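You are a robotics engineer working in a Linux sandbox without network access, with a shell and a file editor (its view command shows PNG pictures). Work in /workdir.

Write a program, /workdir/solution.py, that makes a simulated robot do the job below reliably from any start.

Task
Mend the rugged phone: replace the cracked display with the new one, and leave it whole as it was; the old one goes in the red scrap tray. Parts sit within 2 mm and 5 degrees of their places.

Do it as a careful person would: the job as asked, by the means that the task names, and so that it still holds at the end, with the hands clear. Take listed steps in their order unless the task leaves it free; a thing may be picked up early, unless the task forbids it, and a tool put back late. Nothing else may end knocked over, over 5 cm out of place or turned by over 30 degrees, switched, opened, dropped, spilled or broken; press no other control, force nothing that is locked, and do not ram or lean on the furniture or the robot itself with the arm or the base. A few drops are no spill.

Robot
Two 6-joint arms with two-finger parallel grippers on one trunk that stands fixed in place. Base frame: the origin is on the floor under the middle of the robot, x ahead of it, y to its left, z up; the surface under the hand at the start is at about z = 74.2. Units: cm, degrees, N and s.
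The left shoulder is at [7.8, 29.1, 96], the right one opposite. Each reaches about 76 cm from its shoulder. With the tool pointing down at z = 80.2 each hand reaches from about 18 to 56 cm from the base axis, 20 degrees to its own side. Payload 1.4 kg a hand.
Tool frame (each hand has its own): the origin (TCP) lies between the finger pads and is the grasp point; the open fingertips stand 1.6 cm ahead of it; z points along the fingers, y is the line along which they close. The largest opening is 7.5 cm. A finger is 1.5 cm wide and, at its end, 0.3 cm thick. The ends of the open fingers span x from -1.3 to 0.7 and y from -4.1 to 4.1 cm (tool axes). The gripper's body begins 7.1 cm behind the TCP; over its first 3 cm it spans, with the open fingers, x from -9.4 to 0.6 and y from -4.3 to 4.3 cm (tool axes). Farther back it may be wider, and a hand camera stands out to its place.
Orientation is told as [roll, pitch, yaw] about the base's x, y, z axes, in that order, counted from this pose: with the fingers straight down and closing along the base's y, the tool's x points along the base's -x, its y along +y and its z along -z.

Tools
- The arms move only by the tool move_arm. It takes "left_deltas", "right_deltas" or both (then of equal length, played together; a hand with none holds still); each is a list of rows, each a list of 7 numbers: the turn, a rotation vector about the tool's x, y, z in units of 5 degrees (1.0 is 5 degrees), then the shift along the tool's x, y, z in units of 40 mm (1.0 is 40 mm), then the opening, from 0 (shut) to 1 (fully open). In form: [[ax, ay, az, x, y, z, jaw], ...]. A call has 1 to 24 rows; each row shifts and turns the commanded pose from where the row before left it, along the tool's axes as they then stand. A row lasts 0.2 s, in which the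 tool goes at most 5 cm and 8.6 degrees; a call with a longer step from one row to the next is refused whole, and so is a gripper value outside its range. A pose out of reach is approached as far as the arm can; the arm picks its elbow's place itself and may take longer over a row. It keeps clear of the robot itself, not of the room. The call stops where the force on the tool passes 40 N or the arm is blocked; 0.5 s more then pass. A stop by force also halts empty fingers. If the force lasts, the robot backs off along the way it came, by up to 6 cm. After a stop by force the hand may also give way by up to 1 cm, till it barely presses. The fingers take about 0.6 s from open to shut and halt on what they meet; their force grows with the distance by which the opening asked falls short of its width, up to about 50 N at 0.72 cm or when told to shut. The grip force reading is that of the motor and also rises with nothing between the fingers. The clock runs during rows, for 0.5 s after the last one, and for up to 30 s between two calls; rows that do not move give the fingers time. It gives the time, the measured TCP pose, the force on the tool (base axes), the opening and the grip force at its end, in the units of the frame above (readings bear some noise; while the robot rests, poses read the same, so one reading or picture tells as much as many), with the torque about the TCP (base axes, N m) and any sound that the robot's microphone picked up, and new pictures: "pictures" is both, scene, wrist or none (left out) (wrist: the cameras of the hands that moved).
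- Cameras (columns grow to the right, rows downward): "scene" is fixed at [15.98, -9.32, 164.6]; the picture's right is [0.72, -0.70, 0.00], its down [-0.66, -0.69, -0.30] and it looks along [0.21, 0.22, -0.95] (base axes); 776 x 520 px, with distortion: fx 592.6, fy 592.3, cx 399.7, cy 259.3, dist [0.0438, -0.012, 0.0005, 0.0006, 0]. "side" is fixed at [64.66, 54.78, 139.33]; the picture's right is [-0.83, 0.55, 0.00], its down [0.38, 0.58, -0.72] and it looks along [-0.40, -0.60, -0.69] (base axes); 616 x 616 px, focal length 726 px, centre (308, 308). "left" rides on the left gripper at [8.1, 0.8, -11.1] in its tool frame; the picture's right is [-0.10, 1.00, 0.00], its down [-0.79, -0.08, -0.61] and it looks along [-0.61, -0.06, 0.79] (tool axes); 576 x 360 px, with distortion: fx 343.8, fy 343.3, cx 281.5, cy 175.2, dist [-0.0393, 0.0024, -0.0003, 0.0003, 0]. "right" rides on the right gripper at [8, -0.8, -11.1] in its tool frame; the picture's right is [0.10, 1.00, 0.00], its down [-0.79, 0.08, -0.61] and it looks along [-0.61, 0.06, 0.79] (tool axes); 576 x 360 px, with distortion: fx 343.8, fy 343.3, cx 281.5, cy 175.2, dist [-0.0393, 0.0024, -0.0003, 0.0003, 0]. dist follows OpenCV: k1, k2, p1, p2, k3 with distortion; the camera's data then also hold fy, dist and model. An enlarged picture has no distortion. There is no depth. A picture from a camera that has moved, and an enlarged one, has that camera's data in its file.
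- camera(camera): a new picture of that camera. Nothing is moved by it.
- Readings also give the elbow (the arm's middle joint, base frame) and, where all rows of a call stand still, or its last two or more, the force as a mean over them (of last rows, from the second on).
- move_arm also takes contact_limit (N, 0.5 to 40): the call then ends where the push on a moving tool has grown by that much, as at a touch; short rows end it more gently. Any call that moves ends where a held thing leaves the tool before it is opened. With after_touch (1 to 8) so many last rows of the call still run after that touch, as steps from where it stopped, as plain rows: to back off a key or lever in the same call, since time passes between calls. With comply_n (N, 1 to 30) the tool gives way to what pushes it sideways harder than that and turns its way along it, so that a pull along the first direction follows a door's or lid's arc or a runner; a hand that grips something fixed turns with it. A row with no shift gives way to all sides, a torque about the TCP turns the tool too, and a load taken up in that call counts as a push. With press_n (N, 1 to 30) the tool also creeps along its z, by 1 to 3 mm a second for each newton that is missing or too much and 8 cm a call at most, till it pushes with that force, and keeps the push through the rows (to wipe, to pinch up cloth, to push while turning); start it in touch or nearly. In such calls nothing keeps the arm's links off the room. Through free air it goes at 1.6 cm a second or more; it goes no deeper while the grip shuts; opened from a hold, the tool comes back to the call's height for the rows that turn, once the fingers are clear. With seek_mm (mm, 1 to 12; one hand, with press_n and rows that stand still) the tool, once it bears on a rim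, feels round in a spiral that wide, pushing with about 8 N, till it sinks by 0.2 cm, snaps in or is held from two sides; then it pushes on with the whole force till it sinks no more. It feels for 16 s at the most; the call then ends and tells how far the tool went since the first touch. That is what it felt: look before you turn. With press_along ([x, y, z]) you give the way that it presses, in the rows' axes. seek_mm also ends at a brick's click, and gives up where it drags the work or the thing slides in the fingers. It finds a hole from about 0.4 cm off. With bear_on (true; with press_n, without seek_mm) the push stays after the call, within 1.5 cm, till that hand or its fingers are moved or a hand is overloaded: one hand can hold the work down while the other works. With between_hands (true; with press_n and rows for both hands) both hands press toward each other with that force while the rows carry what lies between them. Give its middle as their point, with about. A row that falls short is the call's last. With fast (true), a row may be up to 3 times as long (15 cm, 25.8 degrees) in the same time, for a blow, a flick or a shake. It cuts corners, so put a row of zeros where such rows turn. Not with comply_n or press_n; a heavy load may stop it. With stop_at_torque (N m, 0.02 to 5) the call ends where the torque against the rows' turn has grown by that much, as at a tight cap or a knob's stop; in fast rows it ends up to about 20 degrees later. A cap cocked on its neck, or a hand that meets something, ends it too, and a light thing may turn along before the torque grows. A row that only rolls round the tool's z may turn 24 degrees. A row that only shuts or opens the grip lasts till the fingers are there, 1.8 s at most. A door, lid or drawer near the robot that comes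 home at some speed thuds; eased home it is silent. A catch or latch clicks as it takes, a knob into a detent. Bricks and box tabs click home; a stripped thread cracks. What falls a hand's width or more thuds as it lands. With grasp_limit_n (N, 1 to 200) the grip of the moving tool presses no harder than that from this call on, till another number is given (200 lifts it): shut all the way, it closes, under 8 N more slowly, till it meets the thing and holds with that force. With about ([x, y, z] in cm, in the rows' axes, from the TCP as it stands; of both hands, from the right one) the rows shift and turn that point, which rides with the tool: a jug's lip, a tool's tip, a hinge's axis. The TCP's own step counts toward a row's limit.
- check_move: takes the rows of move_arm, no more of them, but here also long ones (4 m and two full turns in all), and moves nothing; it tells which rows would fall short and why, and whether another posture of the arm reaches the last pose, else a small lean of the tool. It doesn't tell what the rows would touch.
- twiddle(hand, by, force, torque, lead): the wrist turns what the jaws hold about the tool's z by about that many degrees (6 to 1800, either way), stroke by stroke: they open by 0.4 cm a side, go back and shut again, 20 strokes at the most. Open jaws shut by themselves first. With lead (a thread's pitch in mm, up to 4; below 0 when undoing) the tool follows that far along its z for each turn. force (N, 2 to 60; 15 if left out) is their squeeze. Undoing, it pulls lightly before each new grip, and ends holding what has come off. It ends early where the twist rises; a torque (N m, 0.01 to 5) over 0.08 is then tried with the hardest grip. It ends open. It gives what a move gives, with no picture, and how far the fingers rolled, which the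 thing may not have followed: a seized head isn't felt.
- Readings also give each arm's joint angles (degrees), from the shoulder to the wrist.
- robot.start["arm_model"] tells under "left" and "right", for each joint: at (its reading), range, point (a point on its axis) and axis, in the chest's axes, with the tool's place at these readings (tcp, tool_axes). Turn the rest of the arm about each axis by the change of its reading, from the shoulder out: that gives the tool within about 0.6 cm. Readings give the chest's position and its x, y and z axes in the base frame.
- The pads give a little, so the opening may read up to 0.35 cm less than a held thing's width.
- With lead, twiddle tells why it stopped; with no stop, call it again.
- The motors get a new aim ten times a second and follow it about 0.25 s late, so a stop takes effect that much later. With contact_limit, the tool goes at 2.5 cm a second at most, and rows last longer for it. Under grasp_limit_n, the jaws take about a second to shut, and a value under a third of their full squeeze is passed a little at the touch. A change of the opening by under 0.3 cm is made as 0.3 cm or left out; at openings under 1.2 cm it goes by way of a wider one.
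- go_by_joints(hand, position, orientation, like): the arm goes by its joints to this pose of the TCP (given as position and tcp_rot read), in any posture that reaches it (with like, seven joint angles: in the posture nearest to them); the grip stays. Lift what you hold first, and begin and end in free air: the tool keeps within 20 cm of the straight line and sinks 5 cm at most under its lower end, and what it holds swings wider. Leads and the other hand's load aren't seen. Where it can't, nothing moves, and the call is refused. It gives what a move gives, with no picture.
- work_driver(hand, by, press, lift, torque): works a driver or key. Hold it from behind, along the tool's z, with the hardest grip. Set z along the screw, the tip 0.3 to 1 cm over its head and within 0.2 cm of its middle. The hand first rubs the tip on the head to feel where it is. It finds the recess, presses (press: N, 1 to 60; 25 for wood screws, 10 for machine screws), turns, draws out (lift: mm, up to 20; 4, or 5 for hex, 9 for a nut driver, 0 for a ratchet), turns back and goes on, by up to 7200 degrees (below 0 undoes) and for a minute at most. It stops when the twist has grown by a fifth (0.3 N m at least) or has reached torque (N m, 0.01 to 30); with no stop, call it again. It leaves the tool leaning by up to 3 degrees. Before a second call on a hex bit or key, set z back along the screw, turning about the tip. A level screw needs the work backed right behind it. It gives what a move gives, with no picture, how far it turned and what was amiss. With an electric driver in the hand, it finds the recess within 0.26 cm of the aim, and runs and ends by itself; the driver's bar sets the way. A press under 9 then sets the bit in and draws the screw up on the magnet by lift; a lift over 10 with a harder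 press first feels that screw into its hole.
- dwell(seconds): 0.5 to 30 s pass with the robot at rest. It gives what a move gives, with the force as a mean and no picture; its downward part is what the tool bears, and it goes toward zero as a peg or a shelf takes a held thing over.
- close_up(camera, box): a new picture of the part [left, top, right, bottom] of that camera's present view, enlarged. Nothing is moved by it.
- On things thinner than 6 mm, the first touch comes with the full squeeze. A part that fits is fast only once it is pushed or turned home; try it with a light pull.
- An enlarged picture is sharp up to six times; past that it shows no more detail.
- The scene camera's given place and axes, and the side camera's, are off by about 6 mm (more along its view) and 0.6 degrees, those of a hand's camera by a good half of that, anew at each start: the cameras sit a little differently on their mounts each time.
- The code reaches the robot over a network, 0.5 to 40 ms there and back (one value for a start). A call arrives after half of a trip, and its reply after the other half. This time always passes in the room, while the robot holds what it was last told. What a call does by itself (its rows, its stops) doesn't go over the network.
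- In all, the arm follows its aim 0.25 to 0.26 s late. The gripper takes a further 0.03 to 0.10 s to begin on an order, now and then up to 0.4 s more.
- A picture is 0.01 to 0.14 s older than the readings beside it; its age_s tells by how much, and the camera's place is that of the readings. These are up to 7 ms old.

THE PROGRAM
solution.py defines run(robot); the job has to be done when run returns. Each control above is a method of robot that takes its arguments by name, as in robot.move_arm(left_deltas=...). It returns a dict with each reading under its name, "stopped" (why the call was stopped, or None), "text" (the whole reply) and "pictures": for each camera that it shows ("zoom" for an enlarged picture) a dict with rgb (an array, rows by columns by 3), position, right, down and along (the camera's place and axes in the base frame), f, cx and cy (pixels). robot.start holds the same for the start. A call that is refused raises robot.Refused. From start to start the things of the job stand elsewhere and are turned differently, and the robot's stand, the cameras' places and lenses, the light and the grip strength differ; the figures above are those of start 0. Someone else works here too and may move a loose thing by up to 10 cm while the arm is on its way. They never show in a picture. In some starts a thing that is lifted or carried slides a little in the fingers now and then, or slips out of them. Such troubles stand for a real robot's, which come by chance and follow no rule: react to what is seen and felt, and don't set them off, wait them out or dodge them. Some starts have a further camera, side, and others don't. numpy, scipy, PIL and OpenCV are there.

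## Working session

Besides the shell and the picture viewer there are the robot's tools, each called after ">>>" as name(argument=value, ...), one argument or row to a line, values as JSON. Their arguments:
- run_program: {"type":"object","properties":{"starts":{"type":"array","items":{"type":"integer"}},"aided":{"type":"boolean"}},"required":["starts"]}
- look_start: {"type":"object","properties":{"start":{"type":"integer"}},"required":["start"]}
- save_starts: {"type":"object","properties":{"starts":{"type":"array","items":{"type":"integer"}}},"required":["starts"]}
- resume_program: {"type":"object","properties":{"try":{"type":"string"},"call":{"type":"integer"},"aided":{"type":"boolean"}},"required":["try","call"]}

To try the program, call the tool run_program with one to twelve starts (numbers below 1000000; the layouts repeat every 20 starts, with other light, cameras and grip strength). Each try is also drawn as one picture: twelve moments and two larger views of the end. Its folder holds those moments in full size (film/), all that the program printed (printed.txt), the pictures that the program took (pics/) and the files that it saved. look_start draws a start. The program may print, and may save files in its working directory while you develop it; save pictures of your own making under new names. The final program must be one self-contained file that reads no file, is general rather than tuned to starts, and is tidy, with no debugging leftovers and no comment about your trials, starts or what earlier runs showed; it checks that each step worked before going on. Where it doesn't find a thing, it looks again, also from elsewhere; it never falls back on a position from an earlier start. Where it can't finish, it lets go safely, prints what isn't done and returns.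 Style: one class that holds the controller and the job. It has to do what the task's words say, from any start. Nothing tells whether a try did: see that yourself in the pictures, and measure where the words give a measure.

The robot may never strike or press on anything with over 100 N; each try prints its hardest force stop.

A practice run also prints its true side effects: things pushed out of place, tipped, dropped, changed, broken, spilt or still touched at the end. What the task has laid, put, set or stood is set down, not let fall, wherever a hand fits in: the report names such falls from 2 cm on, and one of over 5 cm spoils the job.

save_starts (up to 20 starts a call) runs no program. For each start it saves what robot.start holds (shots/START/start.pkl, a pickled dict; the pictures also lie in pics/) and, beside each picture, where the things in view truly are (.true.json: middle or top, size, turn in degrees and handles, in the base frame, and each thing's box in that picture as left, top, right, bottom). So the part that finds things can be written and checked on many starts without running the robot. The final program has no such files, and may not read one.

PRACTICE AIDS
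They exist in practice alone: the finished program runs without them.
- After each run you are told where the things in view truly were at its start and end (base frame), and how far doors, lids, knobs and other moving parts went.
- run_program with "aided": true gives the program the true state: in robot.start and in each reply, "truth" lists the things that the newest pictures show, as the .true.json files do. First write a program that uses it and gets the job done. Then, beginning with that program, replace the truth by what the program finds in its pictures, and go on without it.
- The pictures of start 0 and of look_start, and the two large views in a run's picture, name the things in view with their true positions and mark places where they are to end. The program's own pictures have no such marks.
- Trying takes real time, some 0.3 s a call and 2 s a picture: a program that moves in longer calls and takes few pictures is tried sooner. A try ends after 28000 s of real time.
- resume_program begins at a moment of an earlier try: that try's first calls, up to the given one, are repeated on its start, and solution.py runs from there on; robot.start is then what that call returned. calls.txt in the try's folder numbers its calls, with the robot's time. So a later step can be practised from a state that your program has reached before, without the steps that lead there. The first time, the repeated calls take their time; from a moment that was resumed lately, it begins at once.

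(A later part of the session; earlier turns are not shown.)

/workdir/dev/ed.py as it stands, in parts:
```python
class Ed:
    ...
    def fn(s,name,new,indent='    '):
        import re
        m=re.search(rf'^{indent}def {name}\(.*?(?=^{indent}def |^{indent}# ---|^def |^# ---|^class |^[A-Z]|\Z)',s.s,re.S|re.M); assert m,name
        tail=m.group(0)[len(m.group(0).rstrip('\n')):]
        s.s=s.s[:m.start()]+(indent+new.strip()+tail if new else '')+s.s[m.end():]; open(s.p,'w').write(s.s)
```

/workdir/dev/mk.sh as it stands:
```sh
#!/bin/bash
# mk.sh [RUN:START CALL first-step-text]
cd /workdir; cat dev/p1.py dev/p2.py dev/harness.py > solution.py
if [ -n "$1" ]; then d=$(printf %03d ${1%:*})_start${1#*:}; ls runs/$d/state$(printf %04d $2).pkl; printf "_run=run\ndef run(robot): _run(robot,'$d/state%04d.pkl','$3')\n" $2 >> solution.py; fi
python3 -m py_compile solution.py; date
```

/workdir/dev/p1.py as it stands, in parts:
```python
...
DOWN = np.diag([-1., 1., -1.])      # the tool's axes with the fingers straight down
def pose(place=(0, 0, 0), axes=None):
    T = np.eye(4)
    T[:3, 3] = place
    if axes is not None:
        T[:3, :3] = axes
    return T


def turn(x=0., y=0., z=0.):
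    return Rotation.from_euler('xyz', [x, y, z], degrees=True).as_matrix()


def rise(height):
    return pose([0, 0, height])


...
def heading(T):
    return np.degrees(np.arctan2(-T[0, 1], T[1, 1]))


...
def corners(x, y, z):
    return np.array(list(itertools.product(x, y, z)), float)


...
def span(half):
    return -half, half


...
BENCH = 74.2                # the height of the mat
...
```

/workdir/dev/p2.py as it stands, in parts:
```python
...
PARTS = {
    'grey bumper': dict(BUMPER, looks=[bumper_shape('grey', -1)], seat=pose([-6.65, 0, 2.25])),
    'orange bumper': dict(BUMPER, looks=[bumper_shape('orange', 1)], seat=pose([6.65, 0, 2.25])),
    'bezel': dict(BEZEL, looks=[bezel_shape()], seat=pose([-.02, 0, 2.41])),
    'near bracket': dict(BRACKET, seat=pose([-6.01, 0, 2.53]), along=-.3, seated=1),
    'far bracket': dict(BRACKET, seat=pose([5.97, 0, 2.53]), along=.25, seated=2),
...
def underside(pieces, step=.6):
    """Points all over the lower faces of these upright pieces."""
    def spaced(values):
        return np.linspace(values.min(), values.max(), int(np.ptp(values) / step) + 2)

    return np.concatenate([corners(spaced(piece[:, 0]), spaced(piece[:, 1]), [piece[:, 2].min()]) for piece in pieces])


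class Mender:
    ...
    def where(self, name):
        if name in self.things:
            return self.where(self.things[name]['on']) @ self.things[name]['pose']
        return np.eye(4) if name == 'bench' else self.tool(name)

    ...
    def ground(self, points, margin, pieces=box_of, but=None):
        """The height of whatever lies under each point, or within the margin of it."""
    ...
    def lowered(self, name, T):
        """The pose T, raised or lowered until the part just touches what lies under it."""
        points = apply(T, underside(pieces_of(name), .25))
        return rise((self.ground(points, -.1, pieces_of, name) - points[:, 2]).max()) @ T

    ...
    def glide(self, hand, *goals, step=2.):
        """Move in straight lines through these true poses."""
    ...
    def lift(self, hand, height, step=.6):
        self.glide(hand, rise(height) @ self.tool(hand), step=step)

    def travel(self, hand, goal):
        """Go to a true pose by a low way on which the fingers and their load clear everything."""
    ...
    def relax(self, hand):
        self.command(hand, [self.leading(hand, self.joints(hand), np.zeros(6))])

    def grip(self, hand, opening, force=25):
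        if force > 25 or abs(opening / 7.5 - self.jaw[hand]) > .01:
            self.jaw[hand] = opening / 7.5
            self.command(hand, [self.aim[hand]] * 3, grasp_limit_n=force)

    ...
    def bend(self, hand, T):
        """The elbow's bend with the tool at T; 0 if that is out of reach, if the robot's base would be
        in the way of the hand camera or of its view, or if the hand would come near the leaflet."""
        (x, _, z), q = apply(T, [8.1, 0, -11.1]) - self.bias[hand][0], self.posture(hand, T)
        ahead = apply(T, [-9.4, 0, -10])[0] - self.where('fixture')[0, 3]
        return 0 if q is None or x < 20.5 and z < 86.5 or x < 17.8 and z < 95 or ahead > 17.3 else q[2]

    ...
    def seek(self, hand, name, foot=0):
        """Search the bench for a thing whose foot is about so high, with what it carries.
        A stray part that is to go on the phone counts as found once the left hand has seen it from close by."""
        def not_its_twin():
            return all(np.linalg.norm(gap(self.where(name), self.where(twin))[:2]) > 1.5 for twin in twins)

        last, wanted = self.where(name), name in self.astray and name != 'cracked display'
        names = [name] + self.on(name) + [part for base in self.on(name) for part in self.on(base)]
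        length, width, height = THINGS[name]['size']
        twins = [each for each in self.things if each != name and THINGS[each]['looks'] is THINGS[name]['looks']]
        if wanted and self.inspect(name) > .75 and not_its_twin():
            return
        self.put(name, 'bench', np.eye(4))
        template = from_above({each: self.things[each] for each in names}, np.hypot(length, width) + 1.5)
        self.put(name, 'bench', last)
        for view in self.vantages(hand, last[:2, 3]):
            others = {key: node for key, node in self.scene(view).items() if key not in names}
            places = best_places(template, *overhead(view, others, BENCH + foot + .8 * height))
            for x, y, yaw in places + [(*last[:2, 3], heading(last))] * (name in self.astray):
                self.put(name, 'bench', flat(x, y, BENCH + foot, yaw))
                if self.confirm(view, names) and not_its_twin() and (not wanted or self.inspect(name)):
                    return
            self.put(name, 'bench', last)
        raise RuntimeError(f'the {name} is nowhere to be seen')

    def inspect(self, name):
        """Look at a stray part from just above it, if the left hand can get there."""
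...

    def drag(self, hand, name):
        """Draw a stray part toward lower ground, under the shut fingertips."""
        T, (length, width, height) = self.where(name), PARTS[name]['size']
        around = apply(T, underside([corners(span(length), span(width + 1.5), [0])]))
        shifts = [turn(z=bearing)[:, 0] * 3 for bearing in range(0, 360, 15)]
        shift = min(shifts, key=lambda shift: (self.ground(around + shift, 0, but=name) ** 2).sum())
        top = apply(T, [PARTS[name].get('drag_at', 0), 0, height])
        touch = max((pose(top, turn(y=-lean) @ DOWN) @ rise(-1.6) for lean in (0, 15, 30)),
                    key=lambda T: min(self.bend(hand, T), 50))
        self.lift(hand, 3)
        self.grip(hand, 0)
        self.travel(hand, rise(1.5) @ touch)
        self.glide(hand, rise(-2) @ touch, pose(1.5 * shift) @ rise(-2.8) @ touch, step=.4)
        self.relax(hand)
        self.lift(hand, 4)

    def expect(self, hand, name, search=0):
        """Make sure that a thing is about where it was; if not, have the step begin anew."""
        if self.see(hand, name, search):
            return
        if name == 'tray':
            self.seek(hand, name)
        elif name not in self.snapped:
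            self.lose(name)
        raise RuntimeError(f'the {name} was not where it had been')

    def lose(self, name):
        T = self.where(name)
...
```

```bash
cd /workdir; sed -n 801,1190p dev/p2.py
```

```text
        back, over, touch = way
        self.way_out = [back]
        self.glide('right', back, step=3)
        self.set_aim('right', self.aim['right'])
        self.glide('right', over, step=1.5)
        self.settle('right', over, [.25, .25, .4, 2, 2, 2], 4)
        self.way_out = [self.tool('right'), back]
        self.glide('right', rise(-1.) @ touch, step=.5)
        q = self.joints('right')
        aims = [pushing(self.arm['right'], q, force * downward(touch)) for force in np.linspace(2, self.strength(q), 8)]
        while aims and not self.can_go(right=aims):
            aims.pop()
        if self.part in self.snapped:
            self.command('right', aims)

    def stop_holding(self):
        """Draw the right hand back; after a trouble by a way farther from the left arm."""
        if self.way_out:
            aside = pose([0, -min(self.attempt, 3), 0])
            self.relax('right')
            self.glide('right', *[aside @ T for T in self.way_out], step=1.2)
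            self.way_out = []
            self.glide('right', HOME['right'], step=3)
            self.set_aim('right', self.aim['right'])

    def pull_off(self, name):
        """Pull a snap fit off the phone, which the other hand holds down."""
        for hand in HOME:
            self.go_home(hand)
        grasp, way = self.plan_pull(name)
        self.rehearse(way)
        self.grasp('left', name, grasp)
        self.hold_down(way)
        start = self.tool('left')
        for height in (.7, 1.2, 1.8, 2.5, 3.5):
            if name in self.snapped and self.tool('left')[2, 3] < start[2, 3] + .6:
                self.glide('left', rise(height) @ start, step=.25)
        if name in self.snapped and not (self.tool('left')[2, 3] > start[2, 3] + .6 and self.phone_lies_flat()):
            self.glide('left', rise(-.2) @ start, step=.25)
            raise RuntimeError(f'the {name} did not come off')
        if name == 'bezel':     # it springs up and pivots in the fingers; the phone levels it again
            self.glide('left', rise(.4) @ start, step=.3)
        self.stop_holding()
        self.glide('left', rise(2) @ start, step=.4)
        self.snapped.discard(name)
        self.see_fit(name, 1)

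    def phone_lies_flat(self):
        view = self.see_phone('left', LONG_VIEW, .6)
        return self.match(view, ['body'] + self.on('body'), dict(body=STILL), least=.75)

    def press(self, name, most):
        """Push down harder and harder until the part snaps in."""
        q = self.joints('left')
        for force in range(8, most + 1, 4):
            if name not in self.snapped:
                self.command('left', [pushing(self.arm['left'], q, [0, 0, -force])] * 2)
        self.relax('left')

    def press_home(self, name):
        """Press on a snap fit that lies on its seat, with a fingertip on either side of its middle."""
        def over(height):
            return rise(height) @ self.seat(name) @ touch

        part = PARTS[name]
        grasp, _ = self.best_grasp('left', name, self.seat(name) @ pose([-part['along'], 0, 0]))
        touch = pose([-part['along'], 0, part['size'][2] - part['tips']]) @ grasp
        self.grip('left', 5.)
        self.travel('left', over(1.8))
        self.see_phone('left', LONG_VIEW, 1.2)
        self.glide('left', over(.7), step=.5)
        self.settle('left', stepped(over(.1), self.slant('left') * .5), [.2, .07, .2, 1, 1, 1])
        self.lower('left', over(-.1)[2, 3])
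        self.press(name, 32)
        self.lift('left', 2)

    # ------------------------------------------------------------ fitting

    def measure_hold(self, name):
        """See how the part sits in the left hand, over the bare place that it came from."""
        above = rise(1.3) @ self.spot[name] @ inv(self.things[name]['pose'])
        if np.linalg.norm(gap(above, self.tool('left'))[:3]) > 2:
            self.travel('left', above)
        self.put(name, 'left', self.where(name))
        self.felt = False
        view = self.picture('left', PARTS[name]['view'])
        if not (self.match(view, [name], {name: [.2, .05, .2, .3, .3, .3]}, .4, .65)
                or self.match(view, [name], {name: [.5, .1, .5, 1, 8, 1]}, 1.2, .6 - .04 * self.attempt)):
            raise RuntimeError(f'the {name} does not show clearly in the hand')

    def see_fit(self, name, search=0):
        """See the phone, and whether the part that is held over it has slid or even pivoted in the fingers."""
        view = self.see_phone('left', PARTS[name]['view'], search)
        self.things[name]['shape'] = PARTS[name]['looks'][PARTS[name].get('aloft', 0)]
        kept, depth = self.match(view, [name], {name: STILL}, least=0), .02 if 'perch' in PARTS[name] else .4
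        if any(self.match(view, [name], {name: [.4, .05, depth, .5, pivot, .5]}, .8, max(.75, kept + .2))
               for pivot, poor in ((.5, .75), (5, .55)) if kept < poor):
            self.felt = False

    def feel(self, name):
        """A picture tells little of how far off the held part is: rest it beside its seat, on the pegs or on a rail."""
        aside, height = PARTS[name]['perch']
        self.lower('left', self.align(name, (0, aside), FINE * [2, 1.5, 2, 2, 2, 2]) + height - .6)
        self.see_fit(name)
        eye, part = self.tool('left') @ inv(self.in_camera['left']), self.where(name)
        line = (part @ mark_of(name) - eye)[:3, 3]
        self.things[name]['pose'] = inv(self.tool('left')) @ pose(line * (height - self.off_seat(name)[2]) / line[2]) @ part
        self.felt = True

    def align(self, name, shift, tolerance=FINE):
        """Bring the held part to where lowering it by the shoulder will take it into its seat, shifted
        so. Gives the tool's height for the seated part."""
        def over(height):
            entering = rise(entry) @ self.seat(name) @ pose([*shift, 0]) @ inv(self.things[name]['pose'])
            return stepped(entering, self.slant('left') * (height - entry))

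        entry = PARTS[name]['entry']
        self.glide('left', over(entry + .55), step=.5)
        for _ in range(5):
            self.settle('left', over(entry + .45), tolerance)
            self.see_fit(name)
            if self.within('left', over(entry + .45), 1.4 * tolerance):
                break
        return over(0)[2, 3]

    def fit(self, name):
        """Bring the held part into its seat; where it rides on something, try a little aside."""
        part = PARTS[name]
        above = rise(part['entry'] + 1.2) @ self.seat(name) @ inv(self.things[name]['pose'])
        if not self.bend('left', above):
            raise RuntimeError(f'the {name} is askew in the fingers')
        self.travel('left', above)
        self.see_fit(name, 1.5)
        for steps in ((0, 0), (0, 0), (1, 0), (-1, 0), (0, -1), (0, 1), (2, 0), (-2, 0)):
            shift = np.multiply(steps, min(.07, .7 * part['play'][0])) + [part.get('lead', 0), 0]
            if (self.hook_on if 'bumper' in name else self.set_in)(name, shift):
                return
        self.misfits += 1
        raise RuntimeError(f'the {name} does not go into its seat')

    def set_in(self, name, shift):
        """Lower a part until it or the fingers rest, and see whether it is in its seat."""
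        if 'perch' in PARTS[name] and not self.felt:
            self.feel(name)
        self.lower('left', self.align(name, shift) - (.5 if name in BRACKETS else .3))
        self.see_fit(name)
        self.felt &= -.15 < self.off_seat(name)[2] < .48
        room = self.finger_room(name, self.seat(name) @ inv(self.things[name]['pose']))
        held_up = np.clip(-room, 0, .1) if 'display' in name else 0
        return self.sits(name, held_up) and (self.felt or 'perch' not in PARTS[name])

    def hook_on(self, name, shift):
        """Lower a bumper beyond the phone's end, draw it against that end and press it on.
        If it stays high it rides on the bezel, where a push would tip the phone."""
        end = np.sign(PARTS[name]['seat'][0, 3])
        self.grip('left', width_of(name) - 1.1, 50)
        self.lower('left', self.align(name, shift + [.35 * end, 0]) + .5)
        for height in (.35, -.1):
            self.glide('left', self.seat(name) @ pose([-.2 * end, 0, height]) @ inv(self.things[name]['pose']), step=.2)
        if self.off_seat(name)[2] < .45:
            self.press(name, 28)
        return name in self.snapped

    def sits(self, name, held_up=0):
        x, y, z, _, _, yaw = self.off_seat(name)
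        return ([abs(x), abs(y), z - held_up, abs(yaw)] < np.multiply(PARTS[name]['play'], 1 + self.misfits / 5)).all()

    def hover(self, name, along=None):
        """Bring the left hand to where it has a good view of a part's seat."""
        self.travel('left', rise(2.2) @ self.seat(name) @ self.best_grasp('left', name, self.seat(name), along=along)[0])

    def seen_seated(self, name, search=.8):
        """See whether a part sits; the display at both ends, as it looks much the same with one of them lifted."""
        self.expect('left', name, search)
        if 'display' in name and self.sits(name):
            self.hover(name, 5)
            self.expect('left', name, search)
        return self.sits(name) and (name not in BRACKETS or self.pegs_show(name))

    def pegs_show(self, name):
        """A bracket that leans on the pegs has much the same outline as one that sits, but dark holes."""
        view, patch = self.picture('left', CLOSE_VIEW), underside([corners(span(.1), span(.1), [.39])], .04)
        points = apply(placed(self.scene(view), name), patch + np.array([[[0, y, 0]] for y in (0, 1.59, -1.59)]))
        top, *holes = read_at(view['rgb'], pixels(view, points)).min(-1).mean(1)
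        return min(holes) > .26 * top

    def check_seat(self, name):
        if not self.seen_seated(name):
            self.misfits += 1
            raise RuntimeError(f'the {name} does not sit in its seat')

    def still_sits(self, name):
        if name not in self.on('body'):
            return False
        self.grip('left', PARTS[name]['opening'])
        self.hover(name)
        return self.seen_seated(name, 1.5)

    # ------------------------------------------------------------ the job's steps

    def find_phone(self):
        self.put('fixture', 'bench', flat(42, 8, BENCH, 0))
        self.put('body', 'fixture', self.where('fixture'))
        for name in list(PARTS)[:-1]:
            self.put(name, 'body', self.seat(name))
        self.seek('left', 'fixture')

    def find_others(self):
        phone = self.where('fixture')
        self.put('tray', 'bench', phone @ pose([0, -20, 0]))
        self.seek('right', 'tray')
        self.put('new display', 'bench', phone @ pose([0, 15, 0]))
        self.seek('left', 'new display', 1.1)
        self.spot['new display'] = self.where('new display')
        self.put('rest', 'bench', rise(-1.1) @ self.where('new display'))

    def get_bearings(self, hand):
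        display = self.where('cracked display')
        self.travel(hand, rise(6) @ display @ self.best_grasp(hand, 'cracked display', display)[0])
        self.see_phone(hand, LONG_VIEW, 5)

    def get_ready(self, hand):
        self.calibrate(hand)
        if hand == 'left':
            self.get_bearings(hand)
        else:
            self.go_home(hand)

    def turn_to(self, name):
        """Begin work on a part. If it has strayed, find it; it may have fallen just about into its seat."""
        self.part = name
        if not self.on('right'):
            self.go_home('right')
        if name in self.astray and self.things[name]['on'] == 'bench':
            self.seek('left' if self.where(name)[1, 3] > 0 else 'right', name, 1)
            if (np.abs(self.off_seat(name)) < [.5, .5, .6, 5, 5, 4]).all():
                self.put(name, 'body', self.where(name))
                self.astray.discard(name)

    def parking(self, name):
        """Where a part that is to go back on had best wait, and a test of whether it can be fetched from a place."""
        least = min(48, self.best_grasp('left', name, self.seat(name))[1] - 2)
        near = apply(self.where('fixture'), [PARTS[name]['seat'][0, 3] / 2, 11, 0])[:2]
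        return near, lambda T: self.best_grasp('left', name, T, pose([-2, 0, 0]) @ T, self.seat(name))[1] > least

    def keep_room(self):
        grasp, _ = self.plan_pull('bezel')
        near, suits = self.parking('bezel')
        room = self.find_room('left', 'bezel', near, lambda T: suits(T) and self.bend('left', T @ grasp) > 45)
        self.put('reserve', 'bench', room)

    def remove(self, name):
        """Take a part off the phone, or from wherever it has strayed, and lay it on the mat."""
        self.turn_to(name)
        if name in self.snapped:
            self.pull_off(name)
        elif self.things[name]['on'] == 'bench' and name not in self.astray:
            return
        self.set_aside(name)

    def set_aside(self, name):
        self.take('left', name, self.where(name))
        if name == 'bezel':
            self.things.pop('reserve', None)
        self.park('left', name, *self.parking(name))

    def scrap(self, name):
        """Lay the old display in the tray; if no hand reaches both, pass it on by way of the mat."""
        def in_tray():
            return self.where('tray') @ rise(.4)

        def merit(hand, *places):
            return self.best_grasp(hand, name, *places)[1]

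        self.turn_to(name)
        for _ in range(3):
            outline = np.abs(apply(inv(in_tray()) @ self.where(name), box_of(name)[0]))
            if self.things[name]['on'] == 'bench' and (outline < [7.9, 5.4, 1.2]).all():
                return self.go_home('right')
            hand, other = sorted(HOME, reverse=True, key=lambda hand: (
                name in self.on(hand), merit(hand, self.where(name), in_tray()), merit(hand, self.where(name))))
            self.go_home(other)
            if hand == 'right' and self.bias[hand] is NO_BIAS and self.things[name]['on'] == 'body':
                self.get_bearings(hand)
            self.take(hand, name, in_tray() if merit(hand, self.where(name), in_tray()) else self.where(name))
            held = inv(self.things[name]['pose'])
            if self.bend(hand, rise(4) @ in_tray() @ held):
                self.travel(hand, rise(3.2) @ in_tray() @ held)
                self.expect(hand, 'tray', 2.5)
                self.lay(hand, name, in_tray())
            else:
                self.park(hand, name, (32, 0), lambda T: merit(other, T, in_tray()))
        raise RuntimeError('the tray is out of reach')

    def mount(self, name):
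        """Put a part on the phone. After a trouble with the bezel, see to the brackets under it first."""
        self.turn_to(name)
        recheck = name == 'bezel' and self.attempt and name not in self.snapped
        if recheck and name in self.on('body') or name in self.astray or name in self.on('left'):
            self.set_aside(name)
        for bracket in BRACKETS if recheck else ():
            if not self.still_sits(bracket):
                self.mount(bracket)
                self.part = name
        if name not in SNAP_FITS and self.still_sits(name):
            return
        if name in BRACKETS and name in self.on('body'):      # it may lean; the mat levels it
            self.set_aside(name)
        if name not in self.snapped:
            self.take('left', name, self.seat(name))
            self.measure_hold(name)
            self.fit(name)
            self.relax('left')
            self.put(name, 'body', self.seat(name))
            self.grip('left', PARTS[name]['opening'])
            self.lift('left', 2)
        if name in SNAP_FITS and name not in self.snapped:
            self.check_seat(name)
            self.press_home(name)
        if name in self.snapped:
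            self.put(name, 'body', self.seat(name))
        elif name in SNAP_FITS:
            raise RuntimeError(f'the {name} did not snap in')
        self.check_seat(name)

    def recover(self):
        """After a trouble: note what was lost from the fingers, and get the hands into free air."""
        for hand in HOME:
            for name in self.on(hand):
                if name in self.snapped:
                    self.put(name, 'body', self.seat(name))
                    self.grip(hand, PARTS[name]['opening'])
                elif not self.holds(hand, name):
                    self.lose(name)
        self.stop_holding()
        for hand in HOME:
            self.relax(hand)
            low = BENCH + 9 - self.tool(hand)[2, 3]
            if low > 0 and not self.on(hand):
                self.lift(hand, low)

    def persist(self, step, *arguments):
        """Do a step, trying again after troubles; says whether it got done."""
        self.misfits = 0
        for self.attempt in range(9):
            try:
                if self.attempt:
                    self.recover()
                step(*arguments)
                return True
            except (RuntimeError, self.robot.Refused) as trouble:
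                print(f'Trouble: {trouble}.')
        return False

    def withdraw(self):
        """Lay down whatever is held, if need be where it came from, and clear the hands away."""
        self.recover()
        for hand in HOME:
            for name in self.on(hand):
                if name in self.spot or self.attempt > 1:
                    self.lay(hand, name, self.spot.get(name, self.seat(name)))
                else:
                    self.park(hand, name, self.where(name)[:2, 3], lambda T: True)
            self.go_home(hand)

    def steps(self):
        steps = [('find the phone', self.find_phone), ('find the tray and the new display', self.find_others)]
        steps += [(f'set up the {hand} camera', self.get_ready, hand) for hand in ('right', 'left')]
        steps += [('find room for the bezel', self.keep_room)]
        steps += [(f'take off the {name}', self.remove, name) for name in list(PARTS)[:-2]]
        steps += [('lay the cracked display in the tray', self.scrap, 'cracked display')]
        return steps + [(f'fit the {name}', self.mount, name) for name in list(PARTS)[::-1] if name != 'cracked display']

    def mend(self):
        steps = self.steps()
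        while steps and self.persist(*steps[0][1:]):
            steps.pop(0)
        self.persist(self.withdraw)
        print('Not done: ' + ', '.join(step[0] for step in steps) + '.' if steps else 'The phone is mended.')


def run(robot):
    Mender(robot).mend()
```

```bash
cd /workdir; cat dev/harness.py; grep -v " see " runs/066_start128/dev.txt | grep -n -E "STEP|Trouble|DROP|step|trouble" | head -60; ls runs/066_start128 | grep state
```

```text
# ---- development harness
import pickle, os, time as _time, traceback
np.set_printoptions(precision=2,suppress=True,linewidth=170)
class Proxy:
    def __init__(s,robot,n0=0): s._r=robot; s.n=n0; s.start=robot.start; s.Refused=robot.Refused; s.log=[]; s.pic=None; s.truth=[]
    def __getattr__(s,k):
        f=getattr(s._r,k)
        def g(**kw):
            s.n+=1; cut=k=='move_arm' and inject(kw); r=f(**kw)
            if cut: r=dict(r,stopped='INJECTED DROP')
            if 'truth' in r: s.truth=r['truth']
            if k=='close_up' and 'truth' in r and PROXY[1].astray: tell_truth(r['truth'])
            if k in('camera','close_up'):
                p=r['pictures']['zoom' if k=='close_up' else kw['camera']]; cv2.imwrite(f'v{s.n:04d}.png',p['rgb'][:,:,::-1]); s.pic=(s.n,kw['camera'],{a:b for a,b in p.items() if a!='rgb'})
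            elif k!='check_move':
                s.log.append(dict(n=s.n,kw=kw,rep={a:b for a,b in r.items() if a not in('pictures','truth','text')}))
                if 'heard' in r['text']: note('HEARD',r['text'].split('heard:')[1].strip()[:60])
                if r['stopped']: note('STOPPED',r['stopped'])
                if 'out of reach' in r['text']: note('REACH',r['text'].split('out of reach')[1][20:170])
            elif 'would fall short' in r['text']: note('CHECK',r['text'][:200].replace('\n',' '))
            return r
        return g
DROP=dict(on=False,seed=0,at=None,only=None)
def inject(kw):
    m=PROXY[1]
    for h in HOME:
        if h+'_deltas' in kw and DROP['at'] is not None and m.on(h) and m.on(h)[0] not in m.snapped and len(kw[h+'_deltas'])>3:
            n=m.on(h)[0]; rows=kw[h+'_deltas']; T=m.aim[h]; off=inv(m.reading(h))@m.where(n); d=lambda T:np.linalg.norm((T@off)[:2,3]-m.seat(n)[:2,3])
            d0=d(m.reading(h)); ds=[]
            for row in rows: T=T@twist(np.r_[np.array(row[3:6])*4,np.array(row[:3])*5]); ds.append(d(T))
            hit=[i for i,x in enumerate(ds) if (x-DROP['at'])*(d0-DROP['at'])<0 and abs(ds[-1]-d0)>3 or DROP['at']<0 and d0<1 and i==2 and m.where(n)[2,3]>m.seat(n)[2,3]+(.9 if n in SNAP_FITS else -1)]
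            if hit:
                i=max(hit[0]-1,0); del rows[i+3:]
                for row in rows[i:]: row[6]=min(1,(width_of(n)+.6)/7.5)
                note('DROP',n,f"at {DROP['at']:.1f}"); DROP['at']=None; return True
def truth_of(m,n):
    ts=[t for t in m.robot.truth if ('bracket' if 'bracket' in n else n) in t['name']]
    if not ts: return ''
    t=min(ts,key=lambda t:np.linalg.norm(np.array(t['centre'][:2])-m.where(n)[:2,3])); return f"TRUE {t['centre']} {t['foot_top_z']} t{t['tilt']}"
def tell_truth(truth):
    m=PROXY[1]; key={'cracked display':'cracked','new display':'new display','bezel':'bezel'}
    things=truth if isinstance(truth,list) else truth.get('things',[])
    for n in m.astray:
        for t in things:
            if key.get(n,n.split()[1] if 'bracket' in n else n) in t.get('name',''):
                s=f"{t.get('centre')} yaw {t.get('yaw')} tilt {t.get('tilt')}"
                if DROP.get(n)!=s: DROP[n]=s; note('   TRUTH',n,s)
_track=track; TRACKS=[]; PROXY=[]; LOG=open('dev.txt','w')
def note(*a): print(f'[{PROXY[0].n}]',*a,file=LOG,flush=True)
def strip(scene): return {k:dict(on=v['on'],pose=v['pose'],w=None) for k,v in scene.items()}
def track(view,scene,names,spreads,search=0):
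    before=strip(scene); r=_track(view,scene,names,spreads,search); m=PROXY[1]
    TRACKS.append(dict(looks={k:[i for i,l in enumerate(THINGS[k]['looks']) if l is t['shape']] for k,t in m.things.items()},astray=set(m.astray),pic=PROXY[0].pic,before=before,after=strip(scene),names=names,spreads=spreads,search=search,r=r,w={h:m.opening(h) for h in m.arm}))
    note('   see',view['camera'][0],names[0][:7],f's{search:g}',f'{r:.2f}',*[f"{k[:5]}{gap(inv(before[k]['pose'])@scene[k]['pose'],np.eye(4))}" for k in spreads if k!='body' and spreads[k][0]>.01]); return r
def snapshot(m):
    pickle.dump({k:v for k,v in m.__dict__.items() if k not in('robot','reply','arm','steps')},open(f'state{m.robot.n:04d}.pkl','wb'))
def wrap(name,after=None):
    f=getattr(Mender,name)
    def g(m,*a,**k):
        n=m.robot.n
        try: r=f(m,*a,**k)
        except RuntimeError as e:
            if not hasattr(e,'told'): note('TROUBLE in',name,e); e.told=1
            raise
        if after:
            s=after(m,r,*a)
            if s: note(' ',name,s)
        return r
    setattr(Mender,name,g)
def xyh(T): return np.array([*T[:3,3],heading(T)])
wrap('grasp',lambda m,r,h,n,G:f"{n} w={m.opening(h)} lean {np.degrees(np.arcsin(G[0,2])):.0f} held {gap(G@m.things[n]['pose'],np.eye(4))}")
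wrap('grip',lambda m,r,h,o,*a:f'w={m.opening(h)}' if m.part and 0<o<width_of(m.part)-.9 and not m.holds(h,m.part) else '')
wrap('lay',lambda m,r,h,n,T:f'{n} {xyh(T)} -> {xyh(m.where(n))}')
wrap('seek',lambda m,r,h,n,*a:f'{n} {xyh(m.where(n))} tilt {Rotation.from_matrix(m.where(n)[:3,:3]).as_euler("xyz",degrees=True)[:2]}')
wrap('drag',lambda m,r,h,n:n)
wrap('lose',lambda m,r,n:f'{n} {xyh(m.where(n))}')
wrap('calibrate',lambda m,r,h:f'{h} {m.in_camera[h][:3,3]}')
wrap('hold_down',lambda m,r,w:f"tip {apply(inv(m.where('body'))@m.tool('right'),[0,0,1.6])} want {apply(inv(m.where('body'))@w[2],[0,0,1.6])} F {m.reply['right_ft_force']}")
wrap('lower',lambda m,r,h,z:' '.join(f'{n} {m.off_seat(n)}' for n in m.on(h)))
wrap('sits',lambda m,r,n,*a:f'{n} {r} {m.off_seat(n)} {np.array(a)} {truth_of(m,n)}')
wrap('feel',lambda m,r,n:f'{n} {m.off_seat(n)} hold {m.things[n]["pose"][:3,3]} {truth_of(m,n)}')
wrap('align',lambda m,r,n,s,*a:f"{n} {s} -> {m.off_seat(n)[:2]-m.slant('left')[:2]*(m.off_seat(n)[2]-PARTS[n]['entry'])}")
wrap('press',lambda m,r,n,f:f"{n} {n in m.snapped} {m.off_seat(n)}")
wrap('measure_hold',lambda m,r,n:f"{n} {gap(m.things[n]['pose'],np.eye(4))[:3]}")
wrap('plan_pull',lambda m,r,n:f"{n} at {r[0][0,3]:.1f} lean {np.degrees(np.arcsin(r[0][0,2])):.0f} hold {apply(inv(m.where('body'))@r[1][2],[0,0,1.6])[0]:.1f} strength {m.strength(m.posture('right',r[1][2])):.1f} q {m.posture('right',r[1][2]).round()} apart {clearance(extents(r[1][2],hand_pieces('right',0)),extents(m.where(n)@r[0],hand_pieces('left',6.5))):.1f}")
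for _n in('command','glide','see_phone','expect','find_room','pull_off','check_seat','fit','park','take','mount','remove'): wrap(_n)
_persist=Mender.persist
def persist(m,step,*a):
    snapshot(m); note('=====',step.__name__ if step.__name__!='g' else '',*a,f't={m.reply["time_s"]:.0f}'); n=m.robot.n
    if STOP and STOP(step,a,m): raise SystemExit
    if DROP['on'] and a and a[0] in PARTS and (not DROP['only'] or any(k in a[0] for k in DROP['only'])):
        rng=np.random.default_rng([DROP['seed'],int(abs(m.where('tray')[0,3])*1000),list(PARTS).index(a[0]),len(m.on('body')),a[0] in m.on('body')]); DROP['at']=rng.uniform(-1,21 if 'crack' in a[0] else 10)
    else: DROP['at']=None
    r=_persist(m,step,*a); print(n,*a,'ok' if r else 'FAILED',m.attempt or '',end='; '); return r
Mender.persist=persist; STOP=None
def begin(robot,state=None,n0=0):
    if state: n0=int(state[-8:-4])
    p=Proxy(robot,n0); m=Mender(p); PROXY[:]=[p,m]
    if state:
        m.__dict__.update(pickle.load(open('/workdir/runs/'+state,'rb')))
        for k,t in m.things.items(): t['shape']=THINGS[k]['looks'][THINGS[k].get('seated',0) if t['on']=='body' else 0]
    return m
def finish(m): pickle.dump(dict(calls=m.robot.log,tracks=TRACKS),open('log.pkl','wb'))
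def run(robot,state=None,first=None):
    m=begin(robot,state)
    if first:
        steps=m.steps(); i=[k for k,s in enumerate(steps) if first in s[0]][0]; m.steps=lambda:steps[i:]
    try: m.mend()
    except SystemExit: pass
    finally: finish(m); print('calls',m.robot.n,'t',m.reply['time_s'])
wrap('inspect',lambda m,r,n:f'{n} {r:.2f} {xyh(m.where(n))}')
21:[83] DROP grey bumper at 7.1
22:[83] STOPPED INJECTED DROP
23:[85] TROUBLE in command INJECTED DROP
43:[212] DROP orange bumper at 3.1
44:[212] STOPPED INJECTED DROP
45:[214] TROUBLE in command INJECTED DROP
60:[310] DROP bezel at 5.9
61:[310] STOPPED INJECTED DROP
62:[312] TROUBLE in command INJECTED DROP
92:[417] DROP near bracket at 4.1
93:[417] STOPPED INJECTED DROP
94:[419] TROUBLE in command INJECTED DROP
141:[519] DROP far bracket at 9.8
142:[519] STOPPED INJECTED DROP
143:[521] TROUBLE in command INJECTED DROP
state0000.pkl
state0006.pkl
state0010.pkl
state0016.pkl
state0023.pkl
state0039.pkl
state0174.pkl
state0254.pkl
state0355.pkl
state0505.pkl
state0746.pkl
```

```bash
cd /workdir; grep -v " see " runs/066_start128/dev.txt | awk -F'[][]' '$2>=505 && $2<=640' | cut -c1-200 | head -90
```

```text
[505]   lay near bracket [31.2  37.6  74.2  -0.46] -> [31.06 37.59 74.5   1.08]
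[505] =====  far bracket t=679
[516]   grasp far bracket w=4.29 lean 0 held [ 0.04  0.   -0.06  0.33  0.21 -0.  ]
[519] DROP far bracket at 9.8
[519] STOPPED INJECTED DROP
[521] TROUBLE in command INJECTED DROP
[521]   lose far bracket [39.61 23.86 74.2  -0.47]
[530]    TRUTH far bracket [40.2, 19.7, 75.0] yaw -89.0 tilt 17
[530]    TRUTH far bracket [29.4, 37.9, 74.4] yaw -89.0 tilt 0
[530]   inspect far bracket 0.00 [39.61 23.86 74.2  -0.47]
[535]    TRUTH far bracket [40.2, 19.7, 75.0] yaw -89.0 tilt 17
[535]    TRUTH far bracket [29.4, 37.9, 74.4] yaw -89.0 tilt 0
[540]    TRUTH far bracket [40.2, 19.7, 75.0] yaw -89.0 tilt 17
[540]    TRUTH far bracket [29.4, 37.9, 74.4] yaw -89.0 tilt 0
[540]   inspect far bracket 0.82 [41.87 19.51 74.25  0.8 ]
[540]   seek far bracket [41.87 19.51 74.25  0.8 ] tilt [-15.66   0.59]
[547]    TRUTH far bracket [40.2, 19.7, 75.0] yaw -89.0 tilt 17
[547]    TRUTH far bracket [29.4, 37.9, 74.4] yaw -89.0 tilt 0
[549]    TRUTH far bracket [40.2, 19.7, 75.0] yaw -89.0 tilt 17
[549]    TRUTH far bracket [29.4, 37.9, 74.4] yaw -89.0 tilt 0
[557]   drag far bracket
[557] TROUBLE in grasp the fingers did not get hold of the far bracket
[566]    TRUTH far bracket [40.2, 19.9, 74.9] yaw -89.0 tilt 15
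[566]    TRUTH far bracket [29.4, 37.9, 74.4] yaw -89.0 tilt 0
[566]   inspect far bracket 0.72 [42.14 19.88 74.51  2.15]
[571]    TRUTH far bracket [40.2, 19.9, 74.9] yaw -89.0 tilt 15
[571]    TRUTH far bracket [29.4, 37.9, 74.4] yaw -89.0 tilt 0
[576]    TRUTH far bracket [40.2, 19.9, 74.9] yaw -89.0 tilt 15
[576]    TRUTH far bracket [29.4, 37.9, 74.4] yaw -89.0 tilt 0
[576]   inspect far bracket 0.77 [42.63 19.76 74.26  1.42]
[576]   seek far bracket [42.63 19.76 74.26  1.42] tilt [-14.63  -2.9 ]
[583]    TRUTH far bracket [40.2, 19.9, 74.9] yaw -89.0 tilt 15
[583]    TRUTH far bracket [29.4, 37.9, 74.4] yaw -89.0 tilt 0
[585]    TRUTH far bracket [40.2, 19.9, 74.9] yaw -89.0 tilt 15
[585]    TRUTH far bracket [29.4, 37.9, 74.4] yaw -89.0 tilt 0
[593]   drag far bracket
[593] TROUBLE in grasp the fingers did not get hold of the far bracket
[602]    TRUTH far bracket [40.2, 20.2, 74.9] yaw -90.0 tilt 14
[602]    TRUTH far bracket [29.4, 37.9, 74.4] yaw -89.0 tilt 0
[602]   inspect far bracket 0.76 [42.72 20.   74.28 -0.66]
[602]   seek far bracket [42.72 20.   74.28 -0.66] tilt [-14.5   -3.41]
[609]    TRUTH far bracket [40.2, 20.2, 74.9] yaw -90.0 tilt 14
[609]    TRUTH far bracket [29.4, 37.9, 74.4] yaw -89.0 tilt 0
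[611]    TRUTH far bracket [40.2, 20.2, 74.9] yaw -90.0 tilt 14
[611]    TRUTH far bracket [29.4, 37.9, 74.4] yaw -89.0 tilt 0
[619]   drag far bracket
[619] TROUBLE in grasp the fingers did not get hold of the far bracket
[628]    TRUTH far bracket [40.1, 20.5, 74.9] yaw -90.0 tilt 13
[628]    TRUTH far bracket [29.4, 37.9, 74.4] yaw -89.0 tilt 0
[628]   inspect far bracket 0.81 [42.65 20.3  74.31 -1.36]
[628]   seek far bracket [42.65 20.3  74.31 -1.36] tilt [-13.29  -1.36]
[635]    TRUTH far bracket [40.1, 20.5, 74.9] yaw -90.0 tilt 13
[635]    TRUTH far bracket [29.4, 37.9, 74.4] yaw -89.0 tilt 0
[637]    TRUTH far bracket [40.1, 20.5, 74.9] yaw -90.0 tilt 13
[637]    TRUTH far bracket [29.4, 37.9, 74.4] yaw -89.0 tilt 0
```

```bash
cd /workdir/dev; cp p1.py p1_066.py; cp p2.py p2_066.py; cat ed.py; cat > e50.py <<'EOF'
from ed import Ed
e=Ed('p2.py')
e("""        if wanted and self.inspect(name) > .75 and not_its_twin():
            return
""","")
e.fn('drag','''    def drag(self, hand, name):
        """Draw a stray part toward lower ground: a wide one under the shut fingertips,
        a narrow one pinched by its long sides where the ground beside them is lowest."""
        def merit(touch):
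            tips = apply(touch, corners(span(.6), np.linspace(-.5, .5, 5) * opening, [1.6]))
            return min(self.bend(hand, touch), 50) - 10 * opening * (self.ground(tips, .3, pieces_of, name).max() - BENCH)

        T, (length, width, height) = self.lowered(name, self.where(name)), PARTS[name]['size']
        around = apply(T, underside([corners(span(length), span(width + 1.5), [0])]))
        shifts = [turn(z=bearing)[:, 0] * 4.5 for bearing in range(0, 360, 15)]
        shift = min(shifts, key=lambda shift: (self.ground(around + shift * 2 / 3, 0, but=name) ** 2).sum())
        if length < 1:
            opening, depth, points, yaws = 4., .9, corners([0], (0, -1.3, 1.3), [0]), heading(T) + np.array(span(90))
        else:
            opening, depth, points, yaws = 0., 2.4, [[PARTS[name].get('drag_at', 0), 0, height]], [0]
        touch = max((pose(point, turn(z=yaw) @ turn(y=-lean) @ DOWN) @ rise(-1.6)
                     for point in apply(T, points) for yaw in yaws for lean in (0, 15, 30)), key=merit)
        self.lift(hand, 3)
        self.grip(hand, opening)
        self.travel(hand, rise(2) @ touch)
        self.glide(hand, rise(-depth) @ touch, step=.4)
        self.grip(hand, 0)
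        self.glide(hand, pose(shift) @ rise(-depth) @ touch, step=.4)
        self.relax(hand)
        self.grip(hand, opening)
        self.lift(hand, 4)
''')
EOF
PYTHONPATH=. python3 e50.py; cd ..; python3 - <<'EOF'
import pickle
EOF
dev/mk.sh 66:128 505 "take off the far bracket"; echo "STOP=lambda step,a,m: a and a[0]=='cracked display'
DROP.update(on=True, seed=1)" >> solution.py; python3 -m py_compile solution.py
```

```text
class Ed:
    def __init__(s,p): s.p='/workdir/dev/'+p; s.s=open(s.p).read()
    def __call__(s,a,b):
        assert s.s.count(a)==1,(a,s.s.count(a)); s.s=s.s.replace(a,b); open(s.p,'w').write(s.s)
    def fn(s,name,new,indent='    '):
        import re
        m=re.search(rf'^{indent}def {name}\(.*?(?=^{indent}def |^{indent}# ---|^def |^# ---|^class |^[A-Z]|\Z)',s.s,re.S|re.M); assert m,name
        tail=m.group(0)[len(m.group(0).rstrip('\n')):]
        s.s=s.s[:m.start()]+(indent+new.strip()+tail if new else '')+s.s[m.end():]; open(s.p,'w').write(s.s)
runs/066_start128/state0505.pkl
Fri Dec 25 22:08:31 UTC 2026
```

>>> resume_program(
  try="066_start128",
  call=505,
  aided=true,
)

```text
start 128: the program ran to its end; ended at 862 s after 130 calls; force stops 0; side effects: none; picture: runs/067_start128/film.png
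truly, at the start (base frame, cm): rugged phone body middle [38.0, 14.5, 76.3], turned -90.0 degrees; new display middle [39.9, 35.7, 75.5], turned -52.0 degrees; phone bezel middle [38.0, 14.5, 77.0], turned -90.0 degrees; orange bumper middle [44.6, 14.5, 77.1], turned -90.0 degrees; grey bumper middle [31.3, 14.5, 77.1], turned -90.0 degrees; cracked display middle [38.0, 14.5, 76.8], turned -90.0 degrees; scrap top [38.0, -8.0, 74.6], turned -90.0 degrees; red scrap tray middle [38.0, -8.0, 75.4], turned -90.0 degrees; leaflet middle [63.0, 27.2, 87.5], turned -97.0 degrees; purple cloth middle [36.8, -33.2, 75.5], its own corners [[40.0, -26.5, 74.2], [33.8, -31.9, 74.1], [31.2, -43.6, 74.1], [47.6, -32.1, 74.1]], 25% lying open
truly, at the end (base frame, cm): rugged phone body middle [38.0, 14.5, 76.3], turned -90.0 degrees; new display middle [39.9, 35.7, 75.5], turned -52.0 degrees; display bracket middle [36.7, 25.4, 74.4], turned -90.0 degrees; phone bezel middle [33.5, 4.0, 74.5], turned -90.0 degrees; orange bumper middle [44.0, 26.2, 74.9], turned -89.0 degrees; grey bumper middle [28.4, 29.2, 74.9], turned -90.0 degrees; cracked display middle [38.0, 14.5, 76.8], turned -91.0 degrees; scrap top [38.0, -8.0, 74.6], turned -90.0 degrees; purple cloth middle [36.8, -33.2, 75.5], its own corners [[40.0, -26.5, 74.2], [33.8, -31.9, 74.1], [31.2, -43.6, 74.1], [47.6, -32.1, 74.1]], 25% lying open; leaflet middle [63.0, 27.2, 87.5], turned -97.0 degrees; red scrap tray middle [38.0, -8.0, 75.4], turned -90.0 degrees
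Trouble: INJECTED DROP.
Trouble: the fingers did not get hold of the far bracket.
Trouble: the fingers did not get hold of the far bracket.
505 far bracket ok 3; calls 635 t 861.5
```

```bash
cd /workdir; grep -v " see " runs/067_start128/dev.txt | grep -v "29.4, 37.9" | cut -c1-200 | head -90
```

```text
[505] =====  far bracket t=679
[516]   grasp far bracket w=4.29 lean 0 held [ 0.04  0.   -0.02  0.18 -0.05 -0.  ]
[519] DROP far bracket at 9.8
[519] STOPPED INJECTED DROP
[521] TROUBLE in command INJECTED DROP
[521]   lose far bracket [39.61 23.88 74.2  -0.23]
[528]    TRUTH far bracket [40.8, 19.8, 75.0] yaw -87.0 tilt 16
[529]    TRUTH far bracket [40.8, 19.8, 75.0] yaw -87.0 tilt 16
[530]    TRUTH far bracket [40.8, 19.8, 75.0] yaw -87.0 tilt 16
[531]    TRUTH far bracket [40.8, 19.8, 75.0] yaw -87.0 tilt 16
[532]    TRUTH far bracket [40.8, 19.8, 75.0] yaw -87.0 tilt 16
[536]    TRUTH far bracket [40.8, 19.8, 75.0] yaw -87.0 tilt 16
[542]    TRUTH far bracket [40.8, 19.8, 75.0] yaw -87.0 tilt 16
[542]   inspect far bracket 0.78 [42.46 19.61 74.17  1.94]
[542]   seek far bracket [42.46 19.61 74.17  1.94] tilt [-16.54  -1.51]
[549]    TRUTH far bracket [40.8, 19.8, 75.0] yaw -87.0 tilt 16
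[551]    TRUTH far bracket [40.8, 19.8, 75.0] yaw -87.0 tilt 16
[562]   drag far bracket
[562] TROUBLE in grasp the fingers did not get hold of the far bracket
[569]    TRUTH far bracket [39.0, 23.3, 74.4] yaw -85.0 tilt 0
[575]    TRUTH far bracket [39.0, 23.3, 74.4] yaw -85.0 tilt 0
[575]   inspect far bracket 1.00 [41.02 23.18 74.01  4.55]
[575]   seek far bracket [41.02 23.18 74.01  4.55] tilt [ 3.18 -1.26]
[582]    TRUTH far bracket [39.0, 23.3, 74.4] yaw -85.0 tilt 0
[584]    TRUTH far bracket [39.0, 23.3, 74.4] yaw -85.0 tilt 0
[595]   drag far bracket
[595] TROUBLE in grasp the fingers did not get hold of the far bracket
[602]    TRUTH far bracket [39.4, 27.3, 74.4] yaw -85.0 tilt 0
[608]    TRUTH far bracket [39.4, 27.3, 74.4] yaw -85.0 tilt 0
[608]   inspect far bracket 1.00 [41.36 27.12 74.13  4.05]
[608]   seek far bracket [41.36 27.12 74.13  4.05] tilt [ 2.77 -1.03]
[614]    TRUTH far bracket [39.4, 27.3, 74.4] yaw -85.0 tilt 0
[616]    TRUTH far bracket [39.4, 27.3, 74.4] yaw -85.0 tilt 0
[620]    TRUTH far bracket [39.4, 27.3, 74.4] yaw -85.0 tilt 0
[622]   grasp far bracket w=4.29 lean -1 held [ 0.11  0.   -0.07 -0.   -0.22  0.  ]
[635]   lay far bracket [39.   25.   74.2  -0.46] -> [38.62 25.17 74.18 -1.48]
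[635] ===== scrap cracked display t=862
```

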